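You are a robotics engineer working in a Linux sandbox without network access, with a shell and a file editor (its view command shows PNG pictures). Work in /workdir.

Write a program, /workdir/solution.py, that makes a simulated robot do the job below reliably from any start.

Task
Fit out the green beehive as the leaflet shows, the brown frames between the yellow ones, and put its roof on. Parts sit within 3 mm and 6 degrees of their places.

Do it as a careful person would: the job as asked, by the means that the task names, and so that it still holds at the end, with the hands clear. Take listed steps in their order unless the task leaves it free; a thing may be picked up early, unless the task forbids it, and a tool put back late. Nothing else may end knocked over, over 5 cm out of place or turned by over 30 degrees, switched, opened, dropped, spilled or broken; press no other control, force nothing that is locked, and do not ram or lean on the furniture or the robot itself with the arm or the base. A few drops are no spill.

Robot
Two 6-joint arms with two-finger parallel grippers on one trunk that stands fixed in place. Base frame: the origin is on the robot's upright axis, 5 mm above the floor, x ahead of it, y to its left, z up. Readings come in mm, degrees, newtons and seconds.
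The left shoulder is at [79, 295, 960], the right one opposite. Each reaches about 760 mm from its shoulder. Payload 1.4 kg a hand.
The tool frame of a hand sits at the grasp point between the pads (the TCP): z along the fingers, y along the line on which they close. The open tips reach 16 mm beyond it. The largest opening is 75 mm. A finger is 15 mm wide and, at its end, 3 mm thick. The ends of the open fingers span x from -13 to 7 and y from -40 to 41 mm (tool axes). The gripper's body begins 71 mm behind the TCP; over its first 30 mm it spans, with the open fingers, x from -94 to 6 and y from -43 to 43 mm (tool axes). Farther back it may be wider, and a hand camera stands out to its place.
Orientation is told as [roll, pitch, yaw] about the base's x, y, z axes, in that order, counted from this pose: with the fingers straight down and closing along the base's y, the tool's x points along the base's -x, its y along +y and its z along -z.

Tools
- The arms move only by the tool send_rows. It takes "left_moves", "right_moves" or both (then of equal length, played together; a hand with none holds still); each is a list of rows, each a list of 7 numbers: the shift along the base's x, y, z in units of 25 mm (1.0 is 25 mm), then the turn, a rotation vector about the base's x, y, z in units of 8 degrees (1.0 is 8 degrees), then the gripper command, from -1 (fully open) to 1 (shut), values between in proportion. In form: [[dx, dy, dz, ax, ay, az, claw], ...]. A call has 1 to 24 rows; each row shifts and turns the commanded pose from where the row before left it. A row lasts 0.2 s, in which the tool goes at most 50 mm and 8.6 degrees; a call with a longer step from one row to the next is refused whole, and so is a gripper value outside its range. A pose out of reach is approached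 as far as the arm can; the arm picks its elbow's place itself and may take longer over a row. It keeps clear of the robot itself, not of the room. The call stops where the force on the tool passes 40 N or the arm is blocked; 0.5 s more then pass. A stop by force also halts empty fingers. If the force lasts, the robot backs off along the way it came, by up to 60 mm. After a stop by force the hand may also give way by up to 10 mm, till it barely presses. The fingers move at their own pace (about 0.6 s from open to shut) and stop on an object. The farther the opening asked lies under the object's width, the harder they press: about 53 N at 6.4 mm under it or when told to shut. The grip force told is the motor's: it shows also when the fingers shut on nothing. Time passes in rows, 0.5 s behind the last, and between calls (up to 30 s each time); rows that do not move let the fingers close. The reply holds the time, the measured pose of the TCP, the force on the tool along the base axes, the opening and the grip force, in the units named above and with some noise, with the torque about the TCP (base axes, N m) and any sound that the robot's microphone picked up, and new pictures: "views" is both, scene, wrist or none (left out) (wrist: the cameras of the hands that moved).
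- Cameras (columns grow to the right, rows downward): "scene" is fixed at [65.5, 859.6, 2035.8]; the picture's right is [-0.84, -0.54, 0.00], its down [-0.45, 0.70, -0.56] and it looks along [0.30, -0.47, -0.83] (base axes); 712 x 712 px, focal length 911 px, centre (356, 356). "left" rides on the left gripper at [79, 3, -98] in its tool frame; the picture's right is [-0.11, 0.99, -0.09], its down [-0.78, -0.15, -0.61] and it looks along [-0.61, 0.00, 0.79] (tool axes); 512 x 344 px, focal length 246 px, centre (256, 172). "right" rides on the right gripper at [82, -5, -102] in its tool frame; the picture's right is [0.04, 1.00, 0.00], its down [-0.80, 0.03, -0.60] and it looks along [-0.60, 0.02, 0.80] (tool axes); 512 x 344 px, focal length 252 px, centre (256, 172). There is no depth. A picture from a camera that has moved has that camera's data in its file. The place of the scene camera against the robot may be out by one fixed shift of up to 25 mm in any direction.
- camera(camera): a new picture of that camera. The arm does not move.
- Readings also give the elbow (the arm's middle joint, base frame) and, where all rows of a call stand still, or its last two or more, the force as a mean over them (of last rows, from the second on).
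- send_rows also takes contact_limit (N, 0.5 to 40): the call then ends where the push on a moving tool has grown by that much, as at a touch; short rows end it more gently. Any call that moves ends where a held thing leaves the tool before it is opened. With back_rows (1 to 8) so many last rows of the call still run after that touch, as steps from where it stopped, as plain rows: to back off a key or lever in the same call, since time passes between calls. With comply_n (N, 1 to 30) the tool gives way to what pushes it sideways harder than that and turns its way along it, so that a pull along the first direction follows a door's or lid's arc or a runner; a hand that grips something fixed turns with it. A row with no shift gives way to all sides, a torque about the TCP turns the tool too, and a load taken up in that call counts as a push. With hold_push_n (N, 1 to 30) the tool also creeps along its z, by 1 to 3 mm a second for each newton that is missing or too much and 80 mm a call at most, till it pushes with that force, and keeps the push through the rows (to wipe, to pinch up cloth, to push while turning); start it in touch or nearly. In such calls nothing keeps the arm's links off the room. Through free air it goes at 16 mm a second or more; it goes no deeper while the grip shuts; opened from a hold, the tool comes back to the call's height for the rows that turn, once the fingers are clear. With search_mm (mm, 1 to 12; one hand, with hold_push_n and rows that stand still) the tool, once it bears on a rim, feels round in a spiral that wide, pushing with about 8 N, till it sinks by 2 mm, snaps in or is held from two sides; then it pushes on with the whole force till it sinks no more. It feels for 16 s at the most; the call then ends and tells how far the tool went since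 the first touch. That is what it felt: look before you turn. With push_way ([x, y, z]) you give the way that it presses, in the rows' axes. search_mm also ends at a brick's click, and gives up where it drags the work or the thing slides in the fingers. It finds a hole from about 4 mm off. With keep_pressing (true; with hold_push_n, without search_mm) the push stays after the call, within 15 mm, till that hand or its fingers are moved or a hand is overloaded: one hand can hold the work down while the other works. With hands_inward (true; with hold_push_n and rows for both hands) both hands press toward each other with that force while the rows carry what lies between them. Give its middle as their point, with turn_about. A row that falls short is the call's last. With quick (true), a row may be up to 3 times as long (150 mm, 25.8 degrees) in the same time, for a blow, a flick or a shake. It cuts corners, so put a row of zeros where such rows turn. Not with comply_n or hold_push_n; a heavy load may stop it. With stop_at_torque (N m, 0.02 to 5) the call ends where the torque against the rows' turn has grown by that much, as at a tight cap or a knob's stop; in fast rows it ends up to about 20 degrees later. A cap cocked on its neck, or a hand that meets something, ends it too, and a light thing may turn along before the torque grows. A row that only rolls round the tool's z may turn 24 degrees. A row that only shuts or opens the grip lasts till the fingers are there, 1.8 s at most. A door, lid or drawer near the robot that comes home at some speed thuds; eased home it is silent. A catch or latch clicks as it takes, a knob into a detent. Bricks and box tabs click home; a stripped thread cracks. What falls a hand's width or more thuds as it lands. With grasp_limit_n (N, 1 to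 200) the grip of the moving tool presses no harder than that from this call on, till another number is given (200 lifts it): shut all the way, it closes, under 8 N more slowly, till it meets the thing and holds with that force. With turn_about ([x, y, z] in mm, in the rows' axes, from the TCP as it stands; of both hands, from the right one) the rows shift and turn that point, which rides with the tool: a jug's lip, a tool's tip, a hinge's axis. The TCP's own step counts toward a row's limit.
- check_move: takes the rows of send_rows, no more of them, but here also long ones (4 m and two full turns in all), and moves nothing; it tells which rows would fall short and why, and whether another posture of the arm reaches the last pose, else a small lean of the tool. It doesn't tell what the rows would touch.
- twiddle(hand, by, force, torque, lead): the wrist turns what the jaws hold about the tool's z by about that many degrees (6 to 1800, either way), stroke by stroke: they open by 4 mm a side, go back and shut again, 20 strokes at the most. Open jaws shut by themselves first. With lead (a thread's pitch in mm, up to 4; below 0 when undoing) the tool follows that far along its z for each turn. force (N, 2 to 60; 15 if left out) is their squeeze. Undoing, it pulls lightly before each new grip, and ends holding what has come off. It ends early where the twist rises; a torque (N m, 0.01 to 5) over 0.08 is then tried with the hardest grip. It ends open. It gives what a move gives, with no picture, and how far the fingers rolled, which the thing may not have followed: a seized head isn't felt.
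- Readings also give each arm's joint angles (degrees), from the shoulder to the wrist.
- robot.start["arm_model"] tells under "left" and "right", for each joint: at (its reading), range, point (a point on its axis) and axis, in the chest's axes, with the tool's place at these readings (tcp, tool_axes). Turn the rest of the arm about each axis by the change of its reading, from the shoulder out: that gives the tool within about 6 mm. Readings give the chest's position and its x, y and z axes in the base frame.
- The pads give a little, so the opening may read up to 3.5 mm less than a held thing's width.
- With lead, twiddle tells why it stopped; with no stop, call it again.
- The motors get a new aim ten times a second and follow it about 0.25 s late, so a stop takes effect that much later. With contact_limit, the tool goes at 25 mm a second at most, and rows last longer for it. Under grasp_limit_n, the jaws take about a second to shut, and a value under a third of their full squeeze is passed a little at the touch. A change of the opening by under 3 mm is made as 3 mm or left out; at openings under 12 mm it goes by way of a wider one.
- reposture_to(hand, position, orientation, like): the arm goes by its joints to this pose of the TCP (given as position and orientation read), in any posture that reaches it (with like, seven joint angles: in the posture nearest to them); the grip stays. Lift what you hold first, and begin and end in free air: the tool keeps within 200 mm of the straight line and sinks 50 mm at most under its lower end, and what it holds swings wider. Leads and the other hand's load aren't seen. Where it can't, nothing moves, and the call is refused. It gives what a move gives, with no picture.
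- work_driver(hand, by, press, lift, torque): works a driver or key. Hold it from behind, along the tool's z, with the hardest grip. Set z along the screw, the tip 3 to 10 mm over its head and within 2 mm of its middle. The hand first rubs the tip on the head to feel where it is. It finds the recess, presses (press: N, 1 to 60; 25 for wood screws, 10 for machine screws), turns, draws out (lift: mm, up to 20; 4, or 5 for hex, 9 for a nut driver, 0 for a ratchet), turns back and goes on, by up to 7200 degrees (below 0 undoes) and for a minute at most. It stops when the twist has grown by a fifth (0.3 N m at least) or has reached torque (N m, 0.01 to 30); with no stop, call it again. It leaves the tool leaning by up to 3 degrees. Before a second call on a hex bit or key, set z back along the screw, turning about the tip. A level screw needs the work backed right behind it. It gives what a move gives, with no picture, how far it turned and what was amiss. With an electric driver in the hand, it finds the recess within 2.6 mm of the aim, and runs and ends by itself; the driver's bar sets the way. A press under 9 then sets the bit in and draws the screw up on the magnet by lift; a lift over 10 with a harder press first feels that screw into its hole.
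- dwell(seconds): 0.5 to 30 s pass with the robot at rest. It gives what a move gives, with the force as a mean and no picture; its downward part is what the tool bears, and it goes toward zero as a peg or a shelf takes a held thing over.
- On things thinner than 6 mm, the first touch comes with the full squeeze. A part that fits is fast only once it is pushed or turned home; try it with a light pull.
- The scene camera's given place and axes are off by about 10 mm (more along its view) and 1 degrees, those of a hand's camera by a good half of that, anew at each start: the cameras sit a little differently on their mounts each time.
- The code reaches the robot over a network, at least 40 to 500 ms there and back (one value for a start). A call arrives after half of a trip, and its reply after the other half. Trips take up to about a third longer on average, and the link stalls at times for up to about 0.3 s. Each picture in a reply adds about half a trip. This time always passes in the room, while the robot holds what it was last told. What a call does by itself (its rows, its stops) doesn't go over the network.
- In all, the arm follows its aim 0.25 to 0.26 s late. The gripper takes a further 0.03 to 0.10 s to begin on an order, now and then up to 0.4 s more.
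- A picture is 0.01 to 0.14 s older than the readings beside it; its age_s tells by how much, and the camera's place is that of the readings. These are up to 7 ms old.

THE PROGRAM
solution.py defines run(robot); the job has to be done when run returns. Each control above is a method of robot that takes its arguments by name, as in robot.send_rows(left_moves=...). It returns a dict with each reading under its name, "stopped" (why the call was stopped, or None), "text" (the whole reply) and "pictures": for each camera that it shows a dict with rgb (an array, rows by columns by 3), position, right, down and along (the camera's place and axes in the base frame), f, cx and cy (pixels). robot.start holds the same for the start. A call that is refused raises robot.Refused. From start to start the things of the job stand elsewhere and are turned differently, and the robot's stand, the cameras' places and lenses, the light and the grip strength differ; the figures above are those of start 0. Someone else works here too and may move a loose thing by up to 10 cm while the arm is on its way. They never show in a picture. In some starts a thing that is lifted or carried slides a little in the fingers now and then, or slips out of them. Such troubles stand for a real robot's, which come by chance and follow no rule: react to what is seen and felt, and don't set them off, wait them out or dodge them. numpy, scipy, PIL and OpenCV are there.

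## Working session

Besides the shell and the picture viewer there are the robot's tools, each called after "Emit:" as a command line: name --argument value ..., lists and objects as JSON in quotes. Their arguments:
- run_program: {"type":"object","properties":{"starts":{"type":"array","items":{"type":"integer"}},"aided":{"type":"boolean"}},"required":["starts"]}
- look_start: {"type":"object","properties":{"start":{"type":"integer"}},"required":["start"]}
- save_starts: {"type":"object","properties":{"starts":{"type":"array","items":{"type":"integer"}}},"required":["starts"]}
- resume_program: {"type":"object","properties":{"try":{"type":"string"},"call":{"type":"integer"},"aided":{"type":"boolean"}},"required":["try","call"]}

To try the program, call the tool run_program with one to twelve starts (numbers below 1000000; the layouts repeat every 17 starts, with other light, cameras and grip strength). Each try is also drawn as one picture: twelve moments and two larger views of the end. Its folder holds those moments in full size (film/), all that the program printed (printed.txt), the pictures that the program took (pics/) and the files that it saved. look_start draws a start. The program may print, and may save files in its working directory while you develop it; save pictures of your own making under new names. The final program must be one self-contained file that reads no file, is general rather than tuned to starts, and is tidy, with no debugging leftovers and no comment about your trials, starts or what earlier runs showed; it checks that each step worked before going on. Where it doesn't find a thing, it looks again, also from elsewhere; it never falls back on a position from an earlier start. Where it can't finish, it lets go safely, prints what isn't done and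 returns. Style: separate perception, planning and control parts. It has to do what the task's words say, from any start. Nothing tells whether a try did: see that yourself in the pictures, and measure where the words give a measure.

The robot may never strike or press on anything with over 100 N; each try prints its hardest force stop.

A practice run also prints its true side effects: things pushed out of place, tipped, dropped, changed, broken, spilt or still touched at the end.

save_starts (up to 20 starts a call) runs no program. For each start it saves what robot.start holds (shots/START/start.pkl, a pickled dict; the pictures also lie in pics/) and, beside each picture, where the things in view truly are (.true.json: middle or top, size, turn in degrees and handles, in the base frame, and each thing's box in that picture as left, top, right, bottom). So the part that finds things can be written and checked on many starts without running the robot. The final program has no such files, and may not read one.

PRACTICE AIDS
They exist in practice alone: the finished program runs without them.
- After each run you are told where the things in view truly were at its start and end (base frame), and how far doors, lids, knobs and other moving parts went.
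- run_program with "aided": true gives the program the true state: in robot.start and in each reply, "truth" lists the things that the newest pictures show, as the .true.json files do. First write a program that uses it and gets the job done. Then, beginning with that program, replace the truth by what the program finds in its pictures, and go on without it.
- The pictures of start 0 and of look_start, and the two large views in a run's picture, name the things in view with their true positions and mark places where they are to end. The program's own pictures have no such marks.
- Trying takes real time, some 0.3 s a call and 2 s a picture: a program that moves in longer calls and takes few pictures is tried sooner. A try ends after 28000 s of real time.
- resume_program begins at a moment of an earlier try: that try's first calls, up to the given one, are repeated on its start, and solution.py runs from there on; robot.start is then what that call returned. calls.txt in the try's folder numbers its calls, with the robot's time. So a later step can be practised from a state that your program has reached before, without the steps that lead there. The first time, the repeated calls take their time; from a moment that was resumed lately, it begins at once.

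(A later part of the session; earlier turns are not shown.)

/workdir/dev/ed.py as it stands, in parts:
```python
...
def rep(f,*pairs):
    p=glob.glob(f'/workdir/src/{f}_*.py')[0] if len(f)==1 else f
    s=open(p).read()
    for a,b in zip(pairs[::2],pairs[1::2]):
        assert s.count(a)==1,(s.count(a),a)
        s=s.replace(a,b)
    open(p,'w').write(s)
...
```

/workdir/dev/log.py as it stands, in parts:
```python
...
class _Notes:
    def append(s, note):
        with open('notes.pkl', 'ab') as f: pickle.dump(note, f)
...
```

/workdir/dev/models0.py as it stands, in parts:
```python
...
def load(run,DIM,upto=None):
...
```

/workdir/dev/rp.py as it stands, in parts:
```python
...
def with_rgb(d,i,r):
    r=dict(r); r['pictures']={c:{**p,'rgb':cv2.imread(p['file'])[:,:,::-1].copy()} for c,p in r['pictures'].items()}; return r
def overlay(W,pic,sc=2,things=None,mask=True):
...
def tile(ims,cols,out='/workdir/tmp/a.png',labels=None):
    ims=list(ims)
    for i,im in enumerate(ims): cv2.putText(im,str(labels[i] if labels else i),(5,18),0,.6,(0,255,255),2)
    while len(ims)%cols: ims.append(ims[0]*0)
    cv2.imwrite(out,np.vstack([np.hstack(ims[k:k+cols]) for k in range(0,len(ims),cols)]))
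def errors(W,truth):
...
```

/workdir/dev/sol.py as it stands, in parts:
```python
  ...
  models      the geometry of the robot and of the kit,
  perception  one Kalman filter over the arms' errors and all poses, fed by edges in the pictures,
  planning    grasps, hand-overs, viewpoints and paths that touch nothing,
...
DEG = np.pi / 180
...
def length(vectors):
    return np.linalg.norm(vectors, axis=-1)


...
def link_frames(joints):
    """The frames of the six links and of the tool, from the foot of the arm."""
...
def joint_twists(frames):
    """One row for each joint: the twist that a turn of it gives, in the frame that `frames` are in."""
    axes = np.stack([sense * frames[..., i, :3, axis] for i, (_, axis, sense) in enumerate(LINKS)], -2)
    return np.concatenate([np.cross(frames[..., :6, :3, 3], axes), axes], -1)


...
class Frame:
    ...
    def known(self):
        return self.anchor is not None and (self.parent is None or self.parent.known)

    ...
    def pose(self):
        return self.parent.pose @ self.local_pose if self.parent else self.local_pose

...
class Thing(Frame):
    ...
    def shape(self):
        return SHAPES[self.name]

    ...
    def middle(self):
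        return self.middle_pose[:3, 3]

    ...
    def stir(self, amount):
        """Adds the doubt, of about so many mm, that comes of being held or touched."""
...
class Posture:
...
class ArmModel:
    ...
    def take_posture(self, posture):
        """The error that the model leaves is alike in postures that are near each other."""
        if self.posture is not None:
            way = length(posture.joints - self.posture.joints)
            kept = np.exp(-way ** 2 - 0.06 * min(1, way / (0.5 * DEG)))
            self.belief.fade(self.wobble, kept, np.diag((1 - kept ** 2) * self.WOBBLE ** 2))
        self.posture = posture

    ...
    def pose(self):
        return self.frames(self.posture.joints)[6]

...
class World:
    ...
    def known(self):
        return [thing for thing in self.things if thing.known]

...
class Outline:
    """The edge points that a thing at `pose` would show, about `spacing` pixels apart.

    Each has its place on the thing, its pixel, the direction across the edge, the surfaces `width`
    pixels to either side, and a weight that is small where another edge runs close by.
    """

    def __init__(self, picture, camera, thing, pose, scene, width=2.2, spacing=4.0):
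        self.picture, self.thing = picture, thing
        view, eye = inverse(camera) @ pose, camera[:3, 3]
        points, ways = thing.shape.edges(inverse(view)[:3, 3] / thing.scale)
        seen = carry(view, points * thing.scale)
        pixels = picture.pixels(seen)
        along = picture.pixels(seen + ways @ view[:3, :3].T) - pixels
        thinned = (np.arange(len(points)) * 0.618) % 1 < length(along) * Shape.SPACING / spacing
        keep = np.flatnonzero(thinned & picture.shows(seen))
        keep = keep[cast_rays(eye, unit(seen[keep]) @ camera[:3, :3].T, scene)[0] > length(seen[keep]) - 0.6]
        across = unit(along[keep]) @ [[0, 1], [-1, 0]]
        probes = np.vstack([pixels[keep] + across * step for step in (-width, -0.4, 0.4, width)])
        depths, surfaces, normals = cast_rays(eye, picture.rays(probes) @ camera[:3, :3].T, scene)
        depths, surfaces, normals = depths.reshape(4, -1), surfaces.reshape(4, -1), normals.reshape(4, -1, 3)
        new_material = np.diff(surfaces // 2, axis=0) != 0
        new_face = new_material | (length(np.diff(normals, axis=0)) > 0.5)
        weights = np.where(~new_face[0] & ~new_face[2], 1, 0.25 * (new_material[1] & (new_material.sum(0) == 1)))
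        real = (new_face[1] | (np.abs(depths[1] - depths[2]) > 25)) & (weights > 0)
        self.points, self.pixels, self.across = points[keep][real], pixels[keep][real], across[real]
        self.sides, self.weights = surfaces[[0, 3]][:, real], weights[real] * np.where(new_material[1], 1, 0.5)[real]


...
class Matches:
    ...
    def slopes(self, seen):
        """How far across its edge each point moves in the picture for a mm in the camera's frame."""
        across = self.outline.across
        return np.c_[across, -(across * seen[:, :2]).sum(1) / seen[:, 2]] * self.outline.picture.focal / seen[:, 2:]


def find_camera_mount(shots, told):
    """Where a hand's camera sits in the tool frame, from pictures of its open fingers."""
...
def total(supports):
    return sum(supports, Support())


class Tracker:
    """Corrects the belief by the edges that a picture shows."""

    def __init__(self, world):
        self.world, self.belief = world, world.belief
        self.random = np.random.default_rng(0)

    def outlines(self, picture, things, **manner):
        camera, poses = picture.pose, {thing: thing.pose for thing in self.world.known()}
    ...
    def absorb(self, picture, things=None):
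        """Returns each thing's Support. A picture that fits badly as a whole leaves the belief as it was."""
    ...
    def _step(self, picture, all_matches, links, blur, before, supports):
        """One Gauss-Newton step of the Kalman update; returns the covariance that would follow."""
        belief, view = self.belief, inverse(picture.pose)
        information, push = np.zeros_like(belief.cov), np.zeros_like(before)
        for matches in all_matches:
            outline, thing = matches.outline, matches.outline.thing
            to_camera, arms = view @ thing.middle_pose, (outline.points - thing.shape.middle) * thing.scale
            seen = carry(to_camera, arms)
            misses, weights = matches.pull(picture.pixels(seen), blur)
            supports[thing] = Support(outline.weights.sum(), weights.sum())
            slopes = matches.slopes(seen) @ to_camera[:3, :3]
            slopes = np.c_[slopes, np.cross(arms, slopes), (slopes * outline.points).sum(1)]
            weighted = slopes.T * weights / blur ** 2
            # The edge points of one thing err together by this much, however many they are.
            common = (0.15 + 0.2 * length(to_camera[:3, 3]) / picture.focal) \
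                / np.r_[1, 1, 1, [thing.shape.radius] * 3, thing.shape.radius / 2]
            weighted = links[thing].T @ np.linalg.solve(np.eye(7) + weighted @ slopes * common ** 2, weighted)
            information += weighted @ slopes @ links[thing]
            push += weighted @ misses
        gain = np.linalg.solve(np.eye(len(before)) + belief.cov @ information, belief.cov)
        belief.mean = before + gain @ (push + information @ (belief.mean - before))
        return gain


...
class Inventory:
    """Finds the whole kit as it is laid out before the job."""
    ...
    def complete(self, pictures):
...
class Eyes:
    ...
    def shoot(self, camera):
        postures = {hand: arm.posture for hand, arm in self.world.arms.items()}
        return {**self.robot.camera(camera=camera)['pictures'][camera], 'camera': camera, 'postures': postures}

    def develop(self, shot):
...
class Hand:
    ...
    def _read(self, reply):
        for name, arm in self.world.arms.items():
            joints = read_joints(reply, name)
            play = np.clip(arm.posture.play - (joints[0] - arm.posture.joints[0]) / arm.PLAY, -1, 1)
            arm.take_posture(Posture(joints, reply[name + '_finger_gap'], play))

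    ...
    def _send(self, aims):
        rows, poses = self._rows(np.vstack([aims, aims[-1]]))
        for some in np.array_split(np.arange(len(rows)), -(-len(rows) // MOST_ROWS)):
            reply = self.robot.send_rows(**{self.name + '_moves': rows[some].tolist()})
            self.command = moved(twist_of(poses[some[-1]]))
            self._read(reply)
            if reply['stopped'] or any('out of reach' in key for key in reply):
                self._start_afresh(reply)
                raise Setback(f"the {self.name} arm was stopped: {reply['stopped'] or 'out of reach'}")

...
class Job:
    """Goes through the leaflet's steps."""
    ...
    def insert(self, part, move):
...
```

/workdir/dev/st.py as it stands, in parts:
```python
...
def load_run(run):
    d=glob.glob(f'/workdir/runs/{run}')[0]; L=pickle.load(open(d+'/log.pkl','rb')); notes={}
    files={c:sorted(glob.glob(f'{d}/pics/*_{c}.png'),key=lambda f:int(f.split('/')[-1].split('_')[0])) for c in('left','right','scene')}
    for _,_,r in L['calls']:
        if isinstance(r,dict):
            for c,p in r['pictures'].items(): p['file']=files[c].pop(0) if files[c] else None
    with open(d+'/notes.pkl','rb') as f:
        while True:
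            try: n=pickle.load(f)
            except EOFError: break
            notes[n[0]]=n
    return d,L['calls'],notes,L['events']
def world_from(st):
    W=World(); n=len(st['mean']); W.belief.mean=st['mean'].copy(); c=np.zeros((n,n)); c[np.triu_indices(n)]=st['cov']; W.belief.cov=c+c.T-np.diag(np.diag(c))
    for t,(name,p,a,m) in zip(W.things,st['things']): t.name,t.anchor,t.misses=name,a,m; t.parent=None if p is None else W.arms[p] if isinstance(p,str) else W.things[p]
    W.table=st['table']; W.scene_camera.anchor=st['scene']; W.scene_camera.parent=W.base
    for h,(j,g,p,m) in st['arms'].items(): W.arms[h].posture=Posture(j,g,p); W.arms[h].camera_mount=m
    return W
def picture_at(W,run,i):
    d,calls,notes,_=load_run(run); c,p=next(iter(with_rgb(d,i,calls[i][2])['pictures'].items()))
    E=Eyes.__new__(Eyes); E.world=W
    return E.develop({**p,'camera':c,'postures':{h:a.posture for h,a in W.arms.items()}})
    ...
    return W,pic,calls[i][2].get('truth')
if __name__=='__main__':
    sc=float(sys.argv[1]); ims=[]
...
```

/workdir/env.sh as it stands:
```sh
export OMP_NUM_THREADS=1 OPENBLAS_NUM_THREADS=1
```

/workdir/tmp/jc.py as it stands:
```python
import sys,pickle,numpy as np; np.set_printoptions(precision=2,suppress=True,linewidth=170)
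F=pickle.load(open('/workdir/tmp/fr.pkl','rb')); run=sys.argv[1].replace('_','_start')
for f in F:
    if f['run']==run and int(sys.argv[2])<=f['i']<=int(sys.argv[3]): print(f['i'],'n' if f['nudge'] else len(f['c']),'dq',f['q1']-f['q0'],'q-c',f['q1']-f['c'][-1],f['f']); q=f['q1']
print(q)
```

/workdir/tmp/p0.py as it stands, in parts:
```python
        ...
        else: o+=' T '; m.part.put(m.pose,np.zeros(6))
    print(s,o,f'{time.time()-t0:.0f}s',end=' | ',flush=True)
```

```bash
cd /workdir && . ./env.sh && python tmp/jc.py 013_2 36 110 | cut -c1-130; sed -n 1,22p runs/013_start2/trace.txt | cut -c1-150
```

```text
37 18 dq [-9.71  0.52 -3.09 10.2  -4.57 77.71] q-c [ 0.32 -0.48  0.41 -0.6   0.29 -0.54] [0.0, -0.3, -0.4]
39 15 dq [38.01 -0.56  0.46  0.11  1.17 -9.7 ] q-c [-0.38  0.68  0.41 -0.53  0.3   0.45] [-0.6, -0.4, -0.3]
41 14 dq [-31.5  -20.37  26.51  -1.33   5.5  -31.89] q-c [ 0.36  0.61 -0.2   0.12 -0.64  0.35] [2.3, -1.1, 2.2]
42 14 dq [-27.86 -17.37  22.91  -0.69   5.22 -28.25] q-c [ 0.29  0.94 -0.62  0.37 -0.64  0.36] [0.6, -0.5, 0.0]
44 6 dq [ 0.15 -0.31  0.3  -0.09 -0.09 -0.09] q-c [ 0.13 -0.19  0.27 -0.17 -0.01 -0.1 ] [1.0, -0.4, -0.6]
46 19 dq [ 59.53  27.08 -33.39 -16.99  -2.83   5.12] q-c [-0.29 -0.55  0.4   0.59  0.51 -0.38] [-3.0, -0.1, -2.4]
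47 18 dq [ 30.98  19.49 -10.93  -8.72   6.72   3.4 ] q-c [-0.22 -0.93  0.7   0.25 -0.62 -0.2 ] [-1.5, -2.2, 0.6]
50 8 dq [ 9.77  7.23 -2.77 -2.49  3.69  1.09] q-c [-0.23 -1.23  0.55  0.31 -0.73 -0.17] [-0.6, -0.9, 0.0]
52 7 dq [ 0.07  2.64  0.9  -2.72  0.29 -0.32] q-c [-0.29 -1.   -0.4   0.63 -0.63  0.3 ] [0.3, -0.1, 1.1]
54 7 dq [ 0.17  2.46  0.6  -2.5  -0.11 -0.07] q-c [-0.24 -0.78 -0.49  1.11 -0.24  0.01] [-0.6, -1.5, -0.5]
56 n dq [-0.14 -0.05 -0.4  -0.48 -0.05 -0.59] q-c [-0.13 -0.08  0.5   0.31 -0.09  0.36] [-2.1, -1.8, 0.2]
57 6 dq [-0.04 -0.02 -0.05  0.03  0.06 -0.02] q-c [-0.03 -0.05 -0.01 -0.09  0.02  0.06] [1.8, 1.1, 0.0]
58 9 dq [-0.29 -0.86 -6.77  8.05  0.03  0.14] q-c [ 0.15  1.44  0.67 -0.36 -0.02  0.14] [2.3, 3.1, -1.5]
61 21 dq [ 20.34 -23.77 -20.21  -5.85 -15.31 -12.82] q-c [ 0.16 -0.16 -0.22  1.27  0.48  0.47] [0.2, 2.6, 0.4]
62 21 dq [-49.72   6.6   15.23  20.55   1.   -14.41] q-c [ 0.3   0.07 -0.26  0.24 -0.44  0.41] [2.3, 1.1, 1.3]
65 8 dq [-13.23   1.23   4.04   5.44   0.2   -3.79] q-c [ 0.3  -0.01 -0.17  0.15 -0.45  0.4 ] [1.5, 0.1, -0.6]
67 7 dq [ 0.4  -2.7   9.1  -7.41  0.21  0.18] q-c [-0.22  1.27  0.2   0.51 -0.39 -0.27] [3.3, -0.1, 0.0]
69 5 dq [-0.06  0.77 -0.05  0.06 -0.09 -0.09] q-c [-0.04 -0.81  0.24  0.32  0.01 -0.05] [-1.8, -0.6, -0.8]
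71 5 dq [ 0.01 -0.38 -1.07  0.62 -0.02  0.01] q-c [-0.    1.58  0.33  0.22  0.11  0.11] [1.6, 0.2, -1.2]
73 5 dq [-0.05  1.25 -0.11  0.03 -0.01 -0.01] q-c [-0.02 -0.59  0.17  0.28  0.09  0.03] [-2.4, -0.4, -1.5]
75 5 dq [ 0.26 -0.63 -0.64  0.58 -0.2  -0.38] q-c [-0.28  1.83 -0.29  0.84  0.49  0.34] [1.0, 0.4, -1.6]
77 n dq [-0.08  0.12 -0.04 -0.56  0.23 -0.01] q-c [-0.06  0.69  0.25  0.55 -0.36  0.03] [-2.8, -1.0, -2.4]
78 5 dq [-0.03  1.26 -0.13  0.04 -0.1   0.01] q-c [-0.01 -0.33  0.15  0.29  0.    0.05] [-1.6, -0.3, -1.9]
80 5 dq [-0.28 -2.42  5.91 -4.08 -0.03  0.19] q-c [ 0.29  2.03 -1.11  1.57  0.16 -0.29] [3.0, 1.4, -1.2]
82 n dq [ 0.09  0.1  -0.1  -0.09 -0.4  -0.09] q-c [ 0.12  0.67  0.2   1.1   0.34 -0.05] [-0.9, 0.6, -2.0]
83 n dq [ 0.09  0.01 -0.22  0.07  0.11 -0.02] q-c [ 0.12  0.58  0.92  0.37 -0.55  0.01] [-2.6, 0.0, -2.2]
84 5 dq [-0.04  1.3   0.04 -0.16 -0.   -0.01] q-c [-0.01 -0.43  0.32  0.08  0.11  0.02] [-2.6, -0.5, -1.9]
86 7 dq [-0.08 -1.74  7.47 -6.91  0.29  0.11] q-c [-0.03  1.9  -1.12  1.51 -0.36 -0.39] [2.9, 0.5, -0.7]
87 7 dq [ 0.02 -0.19  4.49 -4.72 -0.09  0.01] q-c [ 0.07  1.37 -0.56  1.06  0.04 -0.  ] [1.9, 1.1, -0.8]
89 n dq [ 0.01  0.21 -1.    0.29 -0.07  0.28] q-c [ 0.04 -0.51  0.11  0.59  0.03 -0.2 ] [-0.8, 0.6, -1.2]
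90 n dq [ 0.01  0.15  0.31 -0.01 -0.02 -0.19] q-c [ 0.04 -0.52 -0.29  0.28  0.09  0.39] [0.2, -0.2, -0.1]
91 n dq [-0.04  0.35 -0.23  0.09  0.5   0.  ] q-c [-0.02 -0.21  0.06  0.39 -0.09  0.04] [-2.8, -0.5, -2.0]
92 n dq [ 0.11 -0.08  0.03  0.   -0.6  -0.03] q-c [ 0.13  0.49 -0.39  0.3   0.39  0.01] [0.3, 0.4, -0.6]
93 n dq [ 0.02 -0.    0.    0.01  0.21 -0.01] q-c [ 0.05  0.57 -0.5   0.3  -0.39  0.02] [0.6, 0.3, 0.1]
94 n dq [-0.02 -0.01  0.43 -0.06 -0.11  0.02] q-c [ 0.01  0.56 -0.18  0.23 -0.01  0.06] [0.6, 0.4, -0.7]
95 5 dq [-0.02  1.03 -0.04  0.03  0.07  0.02] q-c [ 0.01 -0.62  0.24  0.27  0.18  0.05] [-0.4, 0.0, -1.1]
97 5 dq [-0.28 -1.02  0.14 -0.34  0.43  0.12] q-c [ 0.34  1.76 -0.6   0.93 -0.33 -0.46] [2.6, 0.8, -0.9]
99 5 dq [ 0.08  1.23 -0.23  0.06 -0.02 -0.05] q-c [ 0.11 -0.37  0.05  0.31  0.08 -0.02] [-0.8, 0.5, -1.4]
101 5 dq [-0.15 -0.72  3.33 -3.48  0.22  0.03] q-c [ 0.31  1.56 -0.37  0.9  -0.33 -0.55] [1.6, 0.6, -0.1]
103 n dq [ 0.08  0.08 -0.06 -0.24 -0.1  -0.02] q-c [ 0.11  0.65  0.23  0.85 -0.01  0.02] [-0.5, 0.2, -0.4]
104 n dq [-0.05 -0.01  0.01  0.02  0.4   0.02] q-c [-0.03  0.56  0.3   0.32 -0.17  0.06] [-1.4, -0.3, -2.0]
105 n dq [ 0.11 -0.03  0.01  0.03 -0.51 -0.03] q-c [0.14 0.54 0.3  0.33 0.29 0.  ] [-1.6, -0.6, -1.3]
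106 n dq [ 0.03 -0.01  0.01  0.    0.3  -0.08] q-c [ 0.06  0.57  0.3   0.3  -0.43 -0.04] [-0.6, -0.1, -1.3]
107 5 dq [-0.06  1.3  -0.22 -0.01 -0.01  0.1 ] q-c [-0.03 -0.39  0.07  0.23  0.08  0.14] [-2.8, -1.3, -0.8]
109 5 dq [-0.04 -0.65  1.36 -1.67  0.01 -0.01] q-c [ 0.03  1.26 -0.92  1.38  0.02  0.02] [1.0, 0.9, -0.5]
[ 12.42  40.19  74.84  44.44  -6.21 -22.31]
43 survey []
43 MOVE ('feeder', 'r24 w2 [-23.8 0.0 77.3]', 0.5, 'seat') cpu 33 sim 76 wall 216
56    before grasp [0.5 0.1 0.5 -0.2 -0.0 -0.6] gap 23.8 feede:0.79/210
59    lifted [1.0 0.2 0.0 0.1 -0.9 -0.4] gap 2.7 feede:0.79/179
68     hover 92.4 aim [0. 0.] [0.3 -0.8 96.7] [-0.1 -0.0 0.0] max 96.8 hive:0.79/278 feede:0.76/176
68     lined [ 0.6 -1.4] [0.3 -0.8 96.7] [-0.1 -0.0 0.0] max 96.8 
70     stroke [0.5 -1.5 91.0] [-0.8 -0.3 0.0] max 92.1 hive:0.79/276 feede:0.76/173
72     hover 92.4 aim [-0.7  0.3] [-0.4 0.4 98.7] [-0.0 -0.0 0.1] max 98.8 hive:0.80/266 feede:0.76/174
72     lined [ 0.  -0.5] [-0.4 0.4 98.7] [-0.0 -0.0 0.1] max 98.8 
74     stroke [0.0 -0.3 89.6] [-1.0 -0.5 0.1] max 90.9 hive:0.81/275 feede:0.75/175
76     hover 92.4 aim [-2.2  0.5] [-0.8 -0.4 97.3] [-0.4 -0.2 -0.2] max 97.8 hive:0.79/265 feede:0.75/176
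77     lined [-2.7  1.5] [-3.0 2.1 96.8] [-0.0 0.1 -0.1] max 96.9 
79     stroke [-2.3 1.6 87.7] [-1.1 -0.3 -0.0] max 89.1 hive:0.79/282 feede:0.74/176
81     hover 75.2 aim [0. 0.] [0.1 -1.7 79.7] [-0.6 -0.2 0.0] max 80.5 hive:0.78/284 feede:0.74/174
83     lined [ 1.2 -0.8] [0.7 0.2 80.6] [-0.2 -0.3 -0.2] max 81.1 
85     stroke [1.1 -0.9 70.5] [-1.3 -0.8 -0.2] max 72.3 hive:0.79/294 feede:0.74/175
88     hover 25.2 aim [0. 0.] [-0.1 -0.3 32.7] [0.2 -0.0 -0.1] max 33.0 hive:0.78/404 feede:0.67/164
94     lined [ 0.6 -0.5] [0.3 0.1 30.1] [-0.2 -0.3 -0.1] max 30.4 
96     stroke [0.1 -1.1 22.6] [-1.1 -0.8 -0.2] max 24.2 hive:0.76/428 feede:0.61/137
98     hover 25.2 aim [0.  0.4] [-0.5 0.6 29.7] [0.1 0.0 -0.1] max 29.8 hive:0.76/417 feede:0.64/161
98     lined [-0.3 -0. ] [-0.5 0.6 29.7] [0.1 0.0 -0.1] max 29.8 
100     stroke [-0.6 0.1 21.2] [-0.9 -0.5 -0.2] max 22.5 hive:0.73/444 feede:0.59/146
```

```bash
cd /workdir && . ./env.sh && cat > tmp/fr6.py <<'E'
import sys,pickle; sys.path.insert(0,'/workdir/dev')
from sol import *
np.set_printoptions(precision=2,suppress=True,linewidth=200)
D=[d for d in pickle.load(open('/workdir/tmp/fr.pkl','rb')) if d['run'].startswith('013')]
kp=np.array([80,80,80,10,10,10])
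rows=[]
for d in D:
    if not np.isfinite(d['c']).all(): continue
    F=link_frames(d['q1']*DEG); tw=joint_twists(F); p=F[6,:3,3]/1e3; f=np.array(d['f']); t=np.array(d['t'])
    tau=tw[:,:3]/1e3@f+tw[:,3:]@(t+np.cross(p,f))
    est=tau/kp/DEG
    dq=d['q1']-d['q0']; dc=np.diff(d['c'],axis=0); mono=~(dc*np.sign(dq)<-0.02).any(0)
    last=d['c'][-1]-d['c'][-3]
    rows.append((d['q1']-d['c'][-1],est,dq,mono,d['q1'],last))
R=np.array(rows)
for j in (1,2,3):
  for w in (1,-1):
    s=(R[:,2,j]*w>2)&(R[:,3,j]>0); a,b=R[s,0,j],R[s,1,j]
    print(j+1,w,s.sum(),'mine',np.percentile(a,[10,50,90]),'from force',np.percentile(b,[10,50,90]),'slope',round(np.polyfit(a,b,1)[0],2),'corr with last step',round(np.corrcoef(a,R[s,5,j])[0,1],2))
j=2
for lo,hi in((30,45),(45,60),(60,75),(75,90),(90,110),(110,170)):
    s=(R[:,4,2]>lo)&(R[:,4,2]<hi); print(lo,hi,s.sum(),[np.percentile(R[s,0,j]-R[s,1,j],[10,50,90]) for j in (0,1,2,3)])
E
python tmp/fr6.py
```

```text
2 1 295 mine [-1.06 -0.69 -0.25] from force [-0.28  0.04  0.39] slope 0.19 corr with last step -0.04
2 -1 235 mine [0.49 0.95 1.4 ] from force [-0.19  0.05  0.49] slope 0.28 corr with last step 0.18
3 1 370 mine [-0.94 -0.38  0.33] from force [-0.65 -0.28  0.11] slope 0.13 corr with last step -0.14
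3 -1 289 mine [-0.05  0.59  1.51] from force [0.03 0.4  0.88] slope 0.03 corr with last step -0.03
4 1 286 mine [-1.03 -0.53  0.18] from force [-1.83  0.78  4.06] slope 0.24 corr with last step -0.08
4 -1 472 mine [0.11 0.62 1.35] from force [-3.71 -0.18  2.98] slope -0.61 corr with last step -0.08
30 45 200 [array([-0.42, -0.02,  0.42]), array([-1.4 , -0.19,  1.2 ]), array([-1.01,  0.24,  1.21]), array([-5.33, -0.86,  3.58])]
45 60 635 [array([-0.34,  0.01,  0.38]), array([-1.3 , -0.24,  1.19]), array([-0.66,  0.38,  1.39]), array([-4.25, -0.85,  3.61])]
60 75 910 [array([-0.35,  0.02,  0.34]), array([-1.  ,  0.23,  1.5 ]), array([-0.91, -0.07,  0.58]), array([-3.08, -0.12,  3.58])]
75 90 463 [array([-0.33,  0.02,  0.37]), array([-0.95,  0.37,  1.26]), array([-0.4 ,  0.14,  0.67]), array([-1.99,  0.28,  3.  ])]
90 110 334 [array([-0.34,  0.02,  0.42]), array([-0.76, -0.01,  0.83]), array([-0.47,  0.05,  0.59]), array([-1.74, -0.09,  1.99])]
110 170 291 [array([-0.33,  0.04,  0.39]), array([-0.72, -0.11,  0.76]), array([-0.49,  0.01,  0.51]), array([-1.76,  0.3 ,  2.01])]
```

```bash
cd /workdir && cat tmp/bias.py; cat dev/ed.py; cat build.py; grep -n "def " dev/rp.py dev/tworld.py
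```

```text
import sys; sys.path.insert(0,'/workdir/dev')
from st import *
for d in sorted(glob.glob('/workdir/runs/'+sys.argv[1])):
    run=d.split('/')[-1]
    if not os.path.exists(d+'/notes.pkl'): continue
    _,calls,notes,ev=load_run(run); R={}
    idx={e[0] for e in ev if e[1].startswith(('hover','stroke','home'))}
    for i in sorted(idx&set(notes)):
        st=pickle.loads(zlib.decompress(notes[i][2])); W=world_from(st); W.belief.mean=notes[i][3]; tr=calls[i][2].get('truth') or []
        E={e[0]:e[1] for e in errors(W,tr) if not isinstance(e,str)}
        held=[t for t in W.known() if isinstance(t.parent,ArmModel)]
        if held and held[0].name in E and 'hive' in E:
            hs=[t for t in tr if t['name']=='hive box'][0]['size'][0]/246
            R.setdefault(held[0].name,[]).append(np.r_[(E[held[0].name]-E['hive'])@W['hive'].pose[:3,:3],E['hive']@W['hive'].pose[:3,:3],100*(W['hive'].scale/hs-1)])
    for n,v in R.items(): print(run,n.ljust(14),len(v),'first',v[0][:3],'mean',np.mean(v,0),'sd',np.std(v,0)[:3])
import glob
def rep(f,*pairs):
    p=glob.glob(f'/workdir/src/{f}_*.py')[0] if len(f)==1 else f
    s=open(p).read()
    for a,b in zip(pairs[::2],pairs[1::2]):
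        assert s.count(a)==1,(s.count(a),a)
        s=s.replace(a,b)
    open(p,'w').write(s)
def span(f,a,b,new):
    p=glob.glob(f'/workdir/src/{f}_*.py')[0] if len(f)==1 else f
    s=open(p).read(); assert s.count(a)==1,(s.count(a),a)
    i=s.index(a); j=s.index(b,i) if b else len(s)
    open(p,'w').write(s[:i]+new+s[j:])
import sys,glob
s=''.join(open(f).read() for f in sorted(glob.glob('/workdir/src/*.py')))
open('/workdir/dev/sol.py','w').write(s)
if len(sys.argv)>1:
    for f in sys.argv[1:]:
        if f!='final': s+='\n\n'+open('/workdir/dev/'+f+'.py').read()
    open('/workdir/solution.py','w').write(s)
dev/rp.py:3:def calls_of(run):
dev/rp.py:10:def with_rgb(d,i,r):
dev/rp.py:12:def overlay(W,pic,sc=2,things=None,mask=True):
dev/rp.py:23:def tile(ims,cols,out='/workdir/tmp/a.png',labels=None):
dev/rp.py:28:def errors(W,truth):
dev/tworld.py:6:def truth_of(s):
dev/tworld.py:12:def true_world(s):
```

```bash
cd /workdir && . ./env.sh && rm -rf bak/src_v3 && cp -r src bak/src_v3 && cat > tmp/rep.py <<'E'
# replay insertion looks: error of held part against hive (truth)
import sys; sys.path.insert(0,'/workdir/dev')
from st import *
import sol
for a in sys.argv[2:]: exec(a)
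tot=[]
for d in sorted(glob.glob('/workdir/runs/'+sys.argv[1])):
    run=d.split('/')[-1]
    _,calls,notes,ev=load_run(run)
    idx=sorted({e[0] for e in ev if e[1].startswith(('hover','stroke','home'))}&set(notes)); G={}
    for i in idx:
        st=pickle.loads(zlib.decompress(notes[i][2])); h=[n for n,p,_,_ in st['things'] if isinstance(p,str)]
        if h: G.setdefault(h[0],[]).append((i,st))
    for name,L in G.items():
        W=world_from(L[0][1]); T=Tracker(W); part=[t for t in W.known() if isinstance(t.parent,ArmModel)][0]; v=[]; part.stir(2)
        for i,st in L[:9]:
            for h,(j,g,p,m) in st['arms'].items(): W.arms[h].take_posture(Posture(j,g,p))
            part.stir(.3); W['hive'].stir(.6)
            T.absorb(picture_at(W,run,i))
            E={e[0]:e[1] for e in errors(W,calls[i][2].get('truth') or []) if not isinstance(e,str)}
            if name in E and 'hive' in E: v.append((E[name]-E['hive'])@W['hive'].pose[:3,:3])
        if v: print(run[9:].rjust(2),name[:8].ljust(8),np.mean(v,0).round(1),end='\n' if len(tot)%3==2 else ' | '); tot.append(np.mean(v,0))
print('\nmean abs',np.abs(tot).mean(0))
E
python tmp/rep.py '013_*'
cd dev; python - <<'E'
from ed import rep, span
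rep('d','''    Each has its place on the thing, its pixel, the direction across the edge, the surfaces `width`
    pixels to either side, and a weight that is small where another edge runs close by.
''','''    Each has its place on the thing, its pixel, the direction across the edge, the side on which the view
    passes the thing, the surfaces `width` pixels to either side, and a weight that is small where another
    edge runs close by.
''',
'''        self.sides, self.weights = surfaces[[0, 3]]''','''        self.outward = np.trunc(np.clip((depths[2] - depths[1])[real] / 3, -1, 1))
        self.sides, self.weights = surfaces[[0, 3]]''',
'''            slopes = np.c_[slopes, np.cross(arms, slopes), (slopes * outline.points).sum(1)]
''','''            slopes = np.c_[slopes, np.cross(arms, slopes), (slopes * outline.points).sum(1),
                           length(slopes) * outline.outward]
''',
'''[thing.shape.radius] * 3, thing.shape.radius / 2]
            weighted = links[thing].T @ np.linalg.solve(np.eye(7) + weighted @ slopes * common ** 2, weighted)
            information += weighted @ slopes @ links[thing]
''','''[thing.shape.radius] * 3, thing.shape.radius / 2, INSET]
            weighted = links[thing].T @ np.linalg.solve(np.eye(8) + weighted @ slopes * common ** 2, weighted)[:7]
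            information += weighted @ slopes[:, :7] @ links[thing]
''','class Tracker:','INSET = 0.7\n\n\nclass Tracker:')
E
cd ..; python build.py; python tmp/rep.py '013_*'
```

```text
 0 feeder   [-1.1 -0.7  1.6] |  0 float    [-0.1  0.6  0.5] |  0 excluder [ 0.4 -0.3  0.3]
 0 brood fr [ 0.7  0.6 -2.2] |  1 crown bo [ 1.   2.2 -1.4] |  1 feed bun [-0.4  0.6 -0.5]
 1 cell plu [-1.5 -2.8  1. ] |  1 roof     [-0.6 -0.5  0.1] | 11 landing  [ 0.5 -0.1 -0.5]
11 entrance [ 0.4 -0.4 -0.4] | 11 vent sli [ 0.7 -0.6 -0.5] | 12 crown bo [ 1.1 -0.8  1.8]
13 landing  [-1.7  1.4 -0.1] | 14 feeder   [-0.7 -1.3  0.2] | 14 float    [ 0.4  0.1 -0.6]
14 excluder [ 0.   3.  -0.4] | 15 excluder [0.3 0.6 0.5] | 15 brood fr [-0.4  2.1  0. ]
 2 feeder   [-0.1 -0.   0.5] |  2 float    [-0.1  0.5  0.3] |  2 excluder [-0.1  1.6 -0.8]
 2 brood fr [-0.6  3.1 -0.9] |  3 landing  [ 1.1  0.5 -1. ] |  3 entrance [-0.4 -0.2 -0.1]
 3 vent sli [-0.3  0.2 -0.3] |  4 landing  [-0.1  1.  -0.4] |  4 entrance [-0.3  0.8  0.1]
 4 vent sli [-0.6 -0.4 -1. ] |  7 crown bo [-0.7  0.6 -0.3] |  9 landing  [-0.6 -0.  -0.6]
 9 entrance [-0.7 -0.4 -1. ] |  9 vent sli [-0.3  0.3 -2.2] | 
mean abs [0.57 0.88 0.69]
 0 feeder   [-1.2 -0.9  1.7] |  0 float    [-0.1  1.2 -0. ] |  0 excluder [ 0.5 -0.7  0.1]
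 0 brood fr [ 0.6  0.  -2.3] |  1 crown bo [ 0.7  0.2 -0.1] |  1 feed bun [-0.3  1.  -0.9]
 1 cell plu [-0.8 -1.4  0.8] |  1 roof     [-0.6 -0.5  0.1] | 11 landing  [ 0.4 -0.  -0.7]
11 entrance [ 0.4 -0.5 -0.4] | 11 vent sli [ 0.6 -0.6 -0.5] | 12 crown bo [ 0.8 -0.7  1.9]
13 landing  [-1.4  1.5 -0.9] | 14 feeder   [-0.4  0.4 -0.8] | 14 float    [ 0.3  0.1 -0.8]
14 excluder [ 0.   3.5 -0.5] | 15 excluder [ 0.1 -0.5  0.7] | 15 brood fr [-0.4  1.4  0.2]
 2 feeder   [ 0.  -1.   1.4] |  2 float    [-0.1  1.6 -0.5] |  2 excluder [-0.3  3.  -1.5]
 2 brood fr [-0.6  4.  -1.4] |  3 landing  [ 0.5  0.4 -0.5] |  3 entrance [-0.5 -0.2 -0.1]
 3 vent sli [-0.4  0.1 -0.2] |  4 landing  [-0.5  0.8 -0.7] |  4 entrance [-0.4  0.8  0.1]
 4 vent sli [-0.6 -0.3 -0.6] |  7 crown bo [-0.5  0.4 -0.1] |  9 landing  [-0.1 -0.  -0.2]
 9 entrance [-0.7 -0.2 -1. ] |  9 vent sli [-0.4  1.2 -2.2] | 
mean abs [0.48 0.92 0.75]
```

```bash
cd /workdir && . ./env.sh && grep -v "hover\|lined\|stroke" runs/013_start13/trace.txt | cut -c1-150 | head -24; python dev/st.py 1.5 013_13:80 013_13:85 013_13:107 013_13:110
```

```text
43 survey ['holder']
43 MOVE ('landing board', 'l-0 w9 [0.0 -20.4 15.4]', 0.2, 'seat') cpu 37 sim 80 wall 229
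45 shifted? entrance slide 1 False [0. 0. 0.]
54    before grasp [1.2 0.8 1.0 0.1 0.1 0.1] gap 31.0 landi:0.67/116
57    lifted [0.9 0.2 1.0 0.1 -0.5 0.1] gap 8.7 landi:0.76/102
58 shifted? entrance slide 1 True [18.  5. -0.]
68     lowered [0.1 0.2 26.8] [-0.1 0.2 0.1] max 26.9 hive:0.61/397 landi:0.79/99
70     home [0.7 0.3 2.7] [-0.9 -0.3 -0.0] max 2.9 hive:0.62/240 landi:0.71/41 feede:0.50/27
72     home [0.3 0.2 1.0] [-0.9 -0.0 -0.2] max 1.3 hive:0.59/227 landi:0.68/39 feede:0.49/28
76   SEATED landing board [0.9 -1.1 -0.0 -1.6 -0.5 -0.2] hive:0.70/218 landi:0.79/40
76 MOVE ('entrance slide', 'l44 w13 [0.0 -13.5 50.1]', 2.9, 'seat') cpu 42 sim 162 wall 294
85 shifted? entrance slide 2 False [0. 0. 0.]
85 shifted? float 2 False [0. 0. 0.]
85 SETBACK the entrance slide is not where it was
101 MOVE ('entrance slide', 'l44 w13 [0.0 -13.5 50.1]', 4.9, 'seat') cpu 47 sim 212 wall 332
106 shifted? roof 2 True [14.  2. -0.]
110 shifted? entrance slide 2 False [0. 0. 0.]
110 shifted? vent slide 2 True [13.  1.  0.]
110 shifted? float 2 True [16.  2. -0.]
113 shifted? entrance slide 2 False [0. 0. 0.]
113 SETBACK the entrance slide is not where it was
122 MOVE ('entrance slide', 'l44 w13 [0.0 -13.5 50.1]', 4.8, 'seat') cpu 52 sim 253 wall 366
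130 shifted? entrance slide 2 False [0. 0. 0.]
133 shifted? entrance slide 2 False [0. 0. 0.]
```

View /workdir/tmp/a.png

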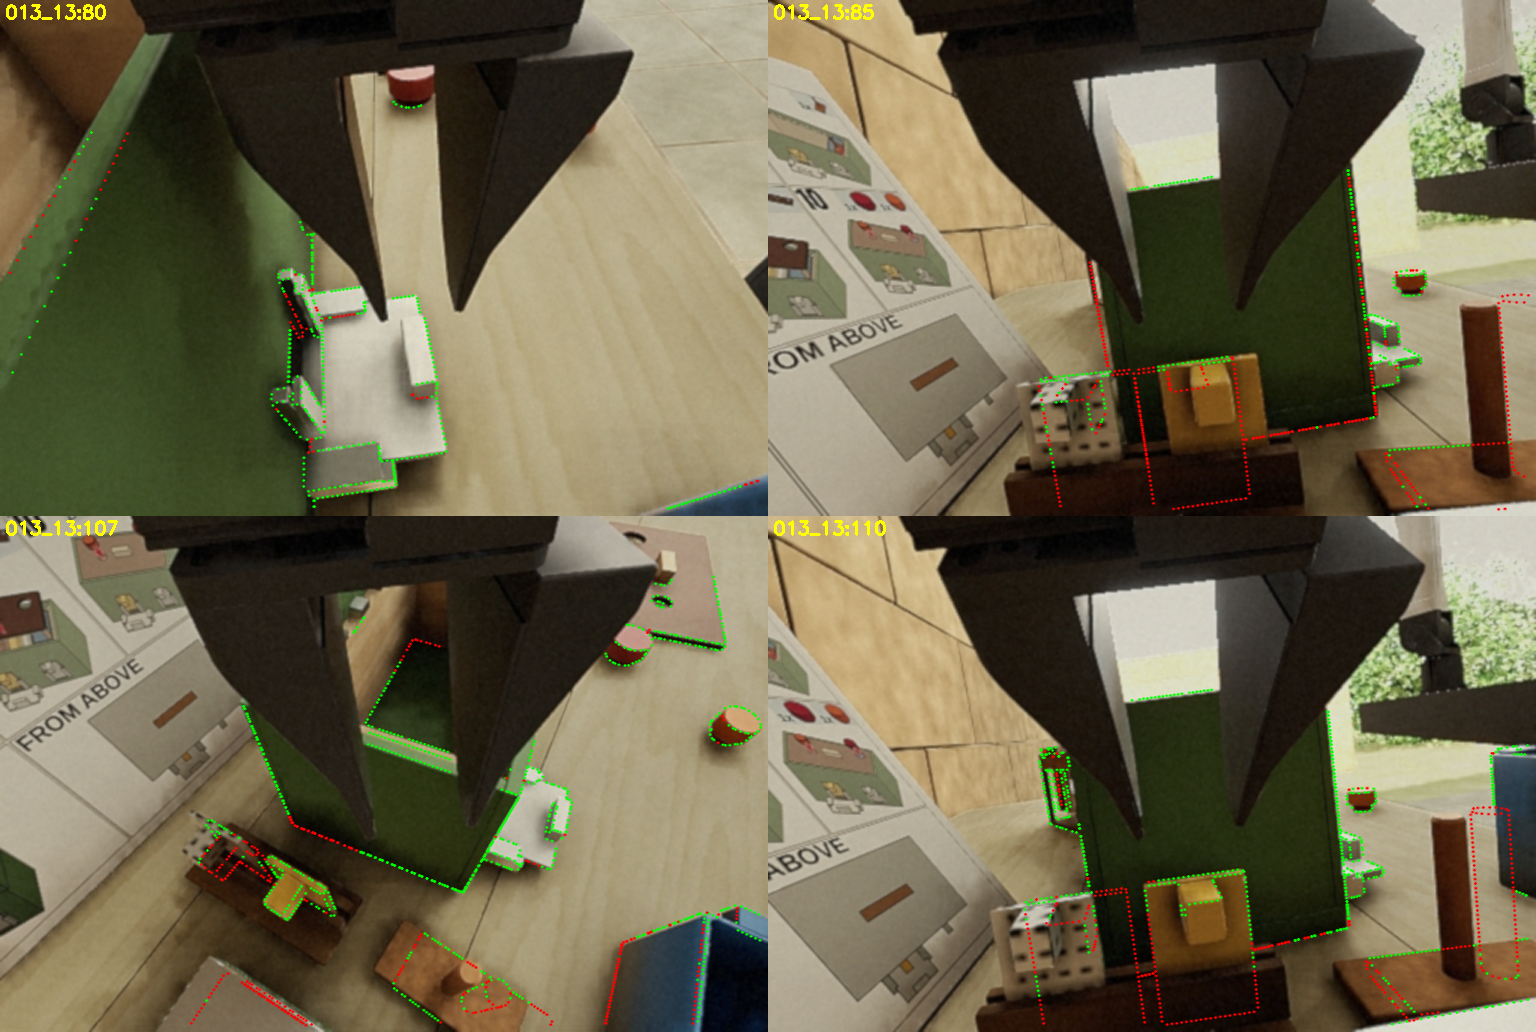

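```bash
cd /workdir && . ./env.sh && sed -n 28,50p dev/rp.py; cat tmp/v2.py; cat > tmp/er.py <<'E'
import sys; sys.path.insert(0,'/workdir/dev')
from st import *
run=sys.argv[1].replace('_','_start'); d,calls,notes,ev=load_run(run); last={}
for i in sorted(notes):
    if int(sys.argv[2])<=i<=int(sys.argv[3]):
        W=world_from(pickle.loads(zlib.decompress(notes[i][2]))); W.belief.mean=notes[i][3]; tr=calls[i][2].get('truth') or []
        print(i,notes[i][1][0],' '.join(f'{e[0][:5]}{e[1].round().astype(int)}' for e in errors(W,tr) if not isinstance(e,str) and 'frame' not in e[0])[:170])
E
python tmp/er.py 013_13 43 86
```

```text
def errors(W,truth):
    out=[]
    for t in W.things:
        c=[u for u in truth if NAMES.get(u['name'],u['name'])==t.name]
        if not t.known: out.append(t.name+' MISSING'); continue
        if not c: continue
        p=carry(inverse(W.base.pose),t.middle[None])[0]; u=min(c,key=lambda u:length(u['centre']-p)); e=p-u['centre']
        per=360 if t.name in('hive','crown board','landing board','entrance slide','vent slide') else 180
        yaw=(np.degrees(np.arctan2(t.pose[1,0],t.pose[0,0]))-u['yaw']+per/2)%per-per/2
        if any(k in t.name for k in('bung','plug')): yaw=0
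        out.append((t.name,e,yaw))
    return out
import sys; sys.path.insert(0,'/workdir/tmp')
from v1 import *
import sol
for s in eval(sys.argv[1]):
    W,pics,truth,notes=survey_of(s); T=Tracker(W); I=Inventory(T)
    og=Finder._guesses; ab=Tracker.absorb
    if len(sys.argv)>2:
        def g(self,*a):
            t0=time.time(); r=og(self,*a); print(self.thing.name)
            for p,v in r:
                print('  try',p[:2,3],round(np.degrees(np.arctan2(p[1,0],p[0,0]))),[pics.index(x) for x in v],end=' ')
                def a2(self,p,th=None):
                    r=ab(self,p,th); t=total(r.values()); print(f'{t.found:.0f}/{t.expected:.0f}',end=' '); return r
                Tracker.absorb=a2
                try: yield p,v
                finally: Tracker.absorb=ab; print()
        Finder._guesses=g
    t0=time.time(); I.complete(pics); Finder._guesses=og; print('==',s,'time',round(time.time()-t0),'scale',W['hive'].scale,truth[0]['size'][0]/246,'table',-W.base.pose[2,3],truth[0]['foot_top_z'][0])
    print('; '.join(e if isinstance(e,str) else f'{e[0][:6]} {e[1][0]:.0f},{e[1][1]:.0f},{e[1][2]:.0f} {e[2]:.0f}' for e in errors(W,truth)))
    tile([overlay(W,pics[i],1.25,mask=False) for i in (0,2,4,6,7,11,14,16,21)],3)
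47 l hive[10 -1  2] landi[7 4 2] entra[-4 -3  1] vent [-5 -4  2] feede[12  4  2] float[-5  0  1] exclu[ 4 -4  2] crown[2 0 2] feed [6 0 2] cell [7 3 1] roof[-3  0  1]
50 l hive[10 -1  1] landi[7 3 1] entra[-4 -3  0] vent [-5 -4  1] feede[11  4  1] float[-5  0  0] exclu[ 4 -4  1] crown[2 0 1] feed [6 0 1] cell [7 3 1] roof[-3  0  0]
52 l hive[10 -1  1] landi[7 3 1] entra[-4 -3  0] vent [-5 -4  0] feede[11  4  1] float[-5  0  0] exclu[ 4 -4  1] crown[2 0 1] feed [6 0 0] cell [7 3 0] roof[-3  0  0]
54 l hive[10 -1  1] landi[7 3 1] entra[-4 -3  0] vent [-5 -4  1] feede[11  4  1] float[-5  0  0] exclu[ 4 -4  1] crown[2 0 1] feed [6 0 0] cell [7 3 0] roof[-3  0  0]
57 l hive[10 -1  0] landi[7 2 2] entra[-4 -3  0] vent [-5 -4  0] feede[11  4  1] float[-5  0  0] exclu[ 4 -4  1] crown[2 0 1] feed [6 0 0] cell [6 2 0] roof[-3  0  0]
60 l hive[10 -1  0] rack[ 3 -5  1] landi[8 1 1] entra[14  2  0] vent [-5 -4  0] feede[11  4  1] float[-5  0  0] exclu[ 4 -4  1] crown[2 0 1] feed [6 0 0] cell [6 2 0] roof[-3 
63 l hive[ 6 -2  0] landi[7 1 0] entra[14  2  0] vent [-5 -4  0] feede[11  4  1] float[-5  0  0] exclu[ 4 -4  1] crown[2 0 1] feed [6 0 0] cell [7 2 0] roof[-3  0  0]
65 l hive[ 6 -2  0] landi[7 1 0] entra[14  2  0] vent [-5 -4  0] feede[11  4  1] float[-5  0  0] exclu[ 4 -4  1] crown[2 0 1] feed [6 0 0] cell [7 2 0] roof[-3  0  0]
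67 l hive[ 7 -1  0] landi[7 1 0] entra[14  2  0] vent [-5 -4  0] feede[11  4  1] float[-5  0  0] exclu[ 4 -4  1] crown[2 0 1] feed [6 0 0] cell [7 2 0] roof[-3  0  0]
70 l hive[ 7 -1  0] landi[7 0 0] entra[14  2  0] vent [-5 -4  0] feede[11  4  1] float[-5  0  0] exclu[ 4 -4  1] crown[2 0 1] feed [6 0 0] cell [7 2 0] roof[-3  0  0]
72 l hive[ 6 -1  0] landi[7 1 0] entra[14  2  0] vent [-5 -4  0] feede[11  4  1] float[-5  0  0] exclu[ 4 -4  1] crown[2 0 1] feed [6 0 0] cell [7 2 0] roof[-3  0  0]
76 l hive[ 7 -1  0] landi[7 0 0] entra[14  2  0] vent [-5 -4  0] feede[11  4  1] float[-5  0  0] exclu[ 4 -4  1] crown[2 0 1] feed [6 0 0] cell [7 2 0] roof[-3  0  0]
81 l hive[ 7 -1  0] landi[7 0 0] entra[14  2  0] vent [-5 -4  0] feede[11  4  1] float[-5  0  0] exclu[ 4 -4  1] crown[2 0 1] feed [6 0 0] cell [7 2 0] roof[-3  0  0]
84 l hive[ 6 -1  0] landi[6 1 1] entra[14  2  0] vent [-4 -4  0] feede[11  4  1] float[-5  0  0] exclu[ 4 -4  1] crown[2 0 1] feed [6 0 0] cell [6 2 0] roof[-3  0  0]
```

```bash
cd /workdir && . ./env.sh && cat > dev/sv.py <<'E'
# replay the survey of logged runs:  python dev/sv.py 013_13 012_8 ... [-v]
import sys,time; sys.path.insert(0,'/workdir/dev')
from st import *
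import sol
def survey_of(run):
    d=glob.glob(f'/workdir/runs/{run}')[0]; calls=pickle.load(open(d+'/log.pkl','rb'))['calls']
    files={c:sorted(glob.glob(f'{d}/pics/*_{c}.png'),key=lambda f:int(f.split('/')[-1].split('_')[0])) for c in('left','right','scene')}
    for _,_,r in calls[:70]:
        if isinstance(r,dict):
            for c,p in r['pictures'].items(): p['file']=files[c].pop(0) if files[c] else None
    R=SimpleNamespace(start=with_rgb(d,0,calls[0][2])); J=Job(R); W=J.world; shots=[]; hand=next(iter(J.hands.values())); truth=calls[0][2].get('truth') or []
    for i,(n,kw,r) in enumerate(calls[1:],1):
        if n=='send_rows': hand._read(r)
        if n=='camera':
            R.camera=lambda camera: with_rgb(d,i,r); c=kw['camera']; shots.append(J.eyes.shoot(c))
            if c=='scene': break
            if sum(s['camera']==c for s in shots)==4: W.arms[c].camera_mount=find_camera_mount(shots[-4:],W.arms[c].camera_mount)
            truth+=[t for t in r.get('truth') or [] if not any(u['name']==t['name'] and length(np.subtract(u['centre'],t['centre']))<5 for u in truth)]
    return J,[J.eyes.develop(s) for s in shots],truth
def report(W,truth):
    E=errors(W,truth); G=[(e[0],e[1][:2],e[2]) for e in E if not isinstance(e,str)]; P=np.array([t.middle[:2] for t in W.things if t.known and any(NAMES.get(u['name'],u['name'])==t.name for u in truth)]); P-=P.mean(0)
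    A=np.zeros((len(G),2,4)); A[:,0,0]=A[:,1,1]=1; A[:,:,2]=P; A[:,:,3]=P[:,::-1]*(-1,1); y=np.array([g[1] for g in G]); w=np.ones(len(G))
    for _ in range(8): x=np.linalg.lstsq((A*w[:,None,None]).reshape(-1,4),(y*w[:,None]).ravel(),rcond=None)[0]; e=length(y-A@x); w=1/np.sqrt(1+(e/2)**2)
    return f'med {np.median(e):.1f} '+' '.join([s for s in E if isinstance(s,str)]+[f'{g[0][:6]}:{v:.0f}mm/{g[2]:.0f}deg' for g,v in zip(G,e) if v>3 or abs(g[2])>5])
if __name__=='__main__':
    for pat in [a for a in sys.argv[1:] if a[0]!='-']:
      for d in sorted(glob.glob('/workdir/runs/'+pat.replace('_','_start'))):
        run=d.split('/')[-1]; J,pics,truth=survey_of(run); W=J.world; t0=time.time(); I=Inventory(J.eyes.tracker)
        if '-v' in sys.argv:
            def refit(self,pictures,o=Inventory.__dict__.get('_o',Inventory._refit)):
                ab=self.tracker.absorb; out=[]
                def a2(p,th=None): r=ab(p,th); t=total(r.values()); out.append(f'{100*t.share:.0f}' if t.expected else '-'); return r
                self.tracker.absorb=a2; o(self,pictures); del self.tracker.absorb; print('   refit',' '.join(out))
            Inventory._o=refit.__defaults__[0]; Inventory._refit=refit
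        I.complete(pics); print(run,f'{time.time()-t0:.0f}s',report(W,truth),flush=True)
        if '-p' in sys.argv: tile([overlay(W,p,.75,mask=False) for p in pics[:16]],4)
E
python dev/sv.py 013_13 -v & python dev/sv.py 012_8 -v -p; wait
```

```text
   refit - 71 73 77 78 82 - - 65 75 30 64 38 57 69 44 9 68 81
   refit - 75 76 78 79 82 - - 73 78 81 76 78 79 76 78 78 77 79
   refit 85 79 79 79 79 81 78 79 78 79 80 76 79 78 76 78 78 78 80
012_start8 65s med 0.4 
   refit 48 35 40 33 34 33 13 21 18 - 78 55 55 70 - - 82 81 78
   refit 54 41 42 52 42 38 14 23 26 84 70 70 61 65 67 - 76 69 62
   refit 47 37 32 24 42 27 - 24 26 84 65 54 46 44 58 - 63 55 54
013_start13 76s med 2.6 entrance slide MISSING roof MISSING hive:15mm/-7deg holder:453mm/-74deg landin:17mm/-6deg vent s:503mm/-76deg feeder:11mm/-3deg float:449mm/-57deg crown :5mm/-2deg
```

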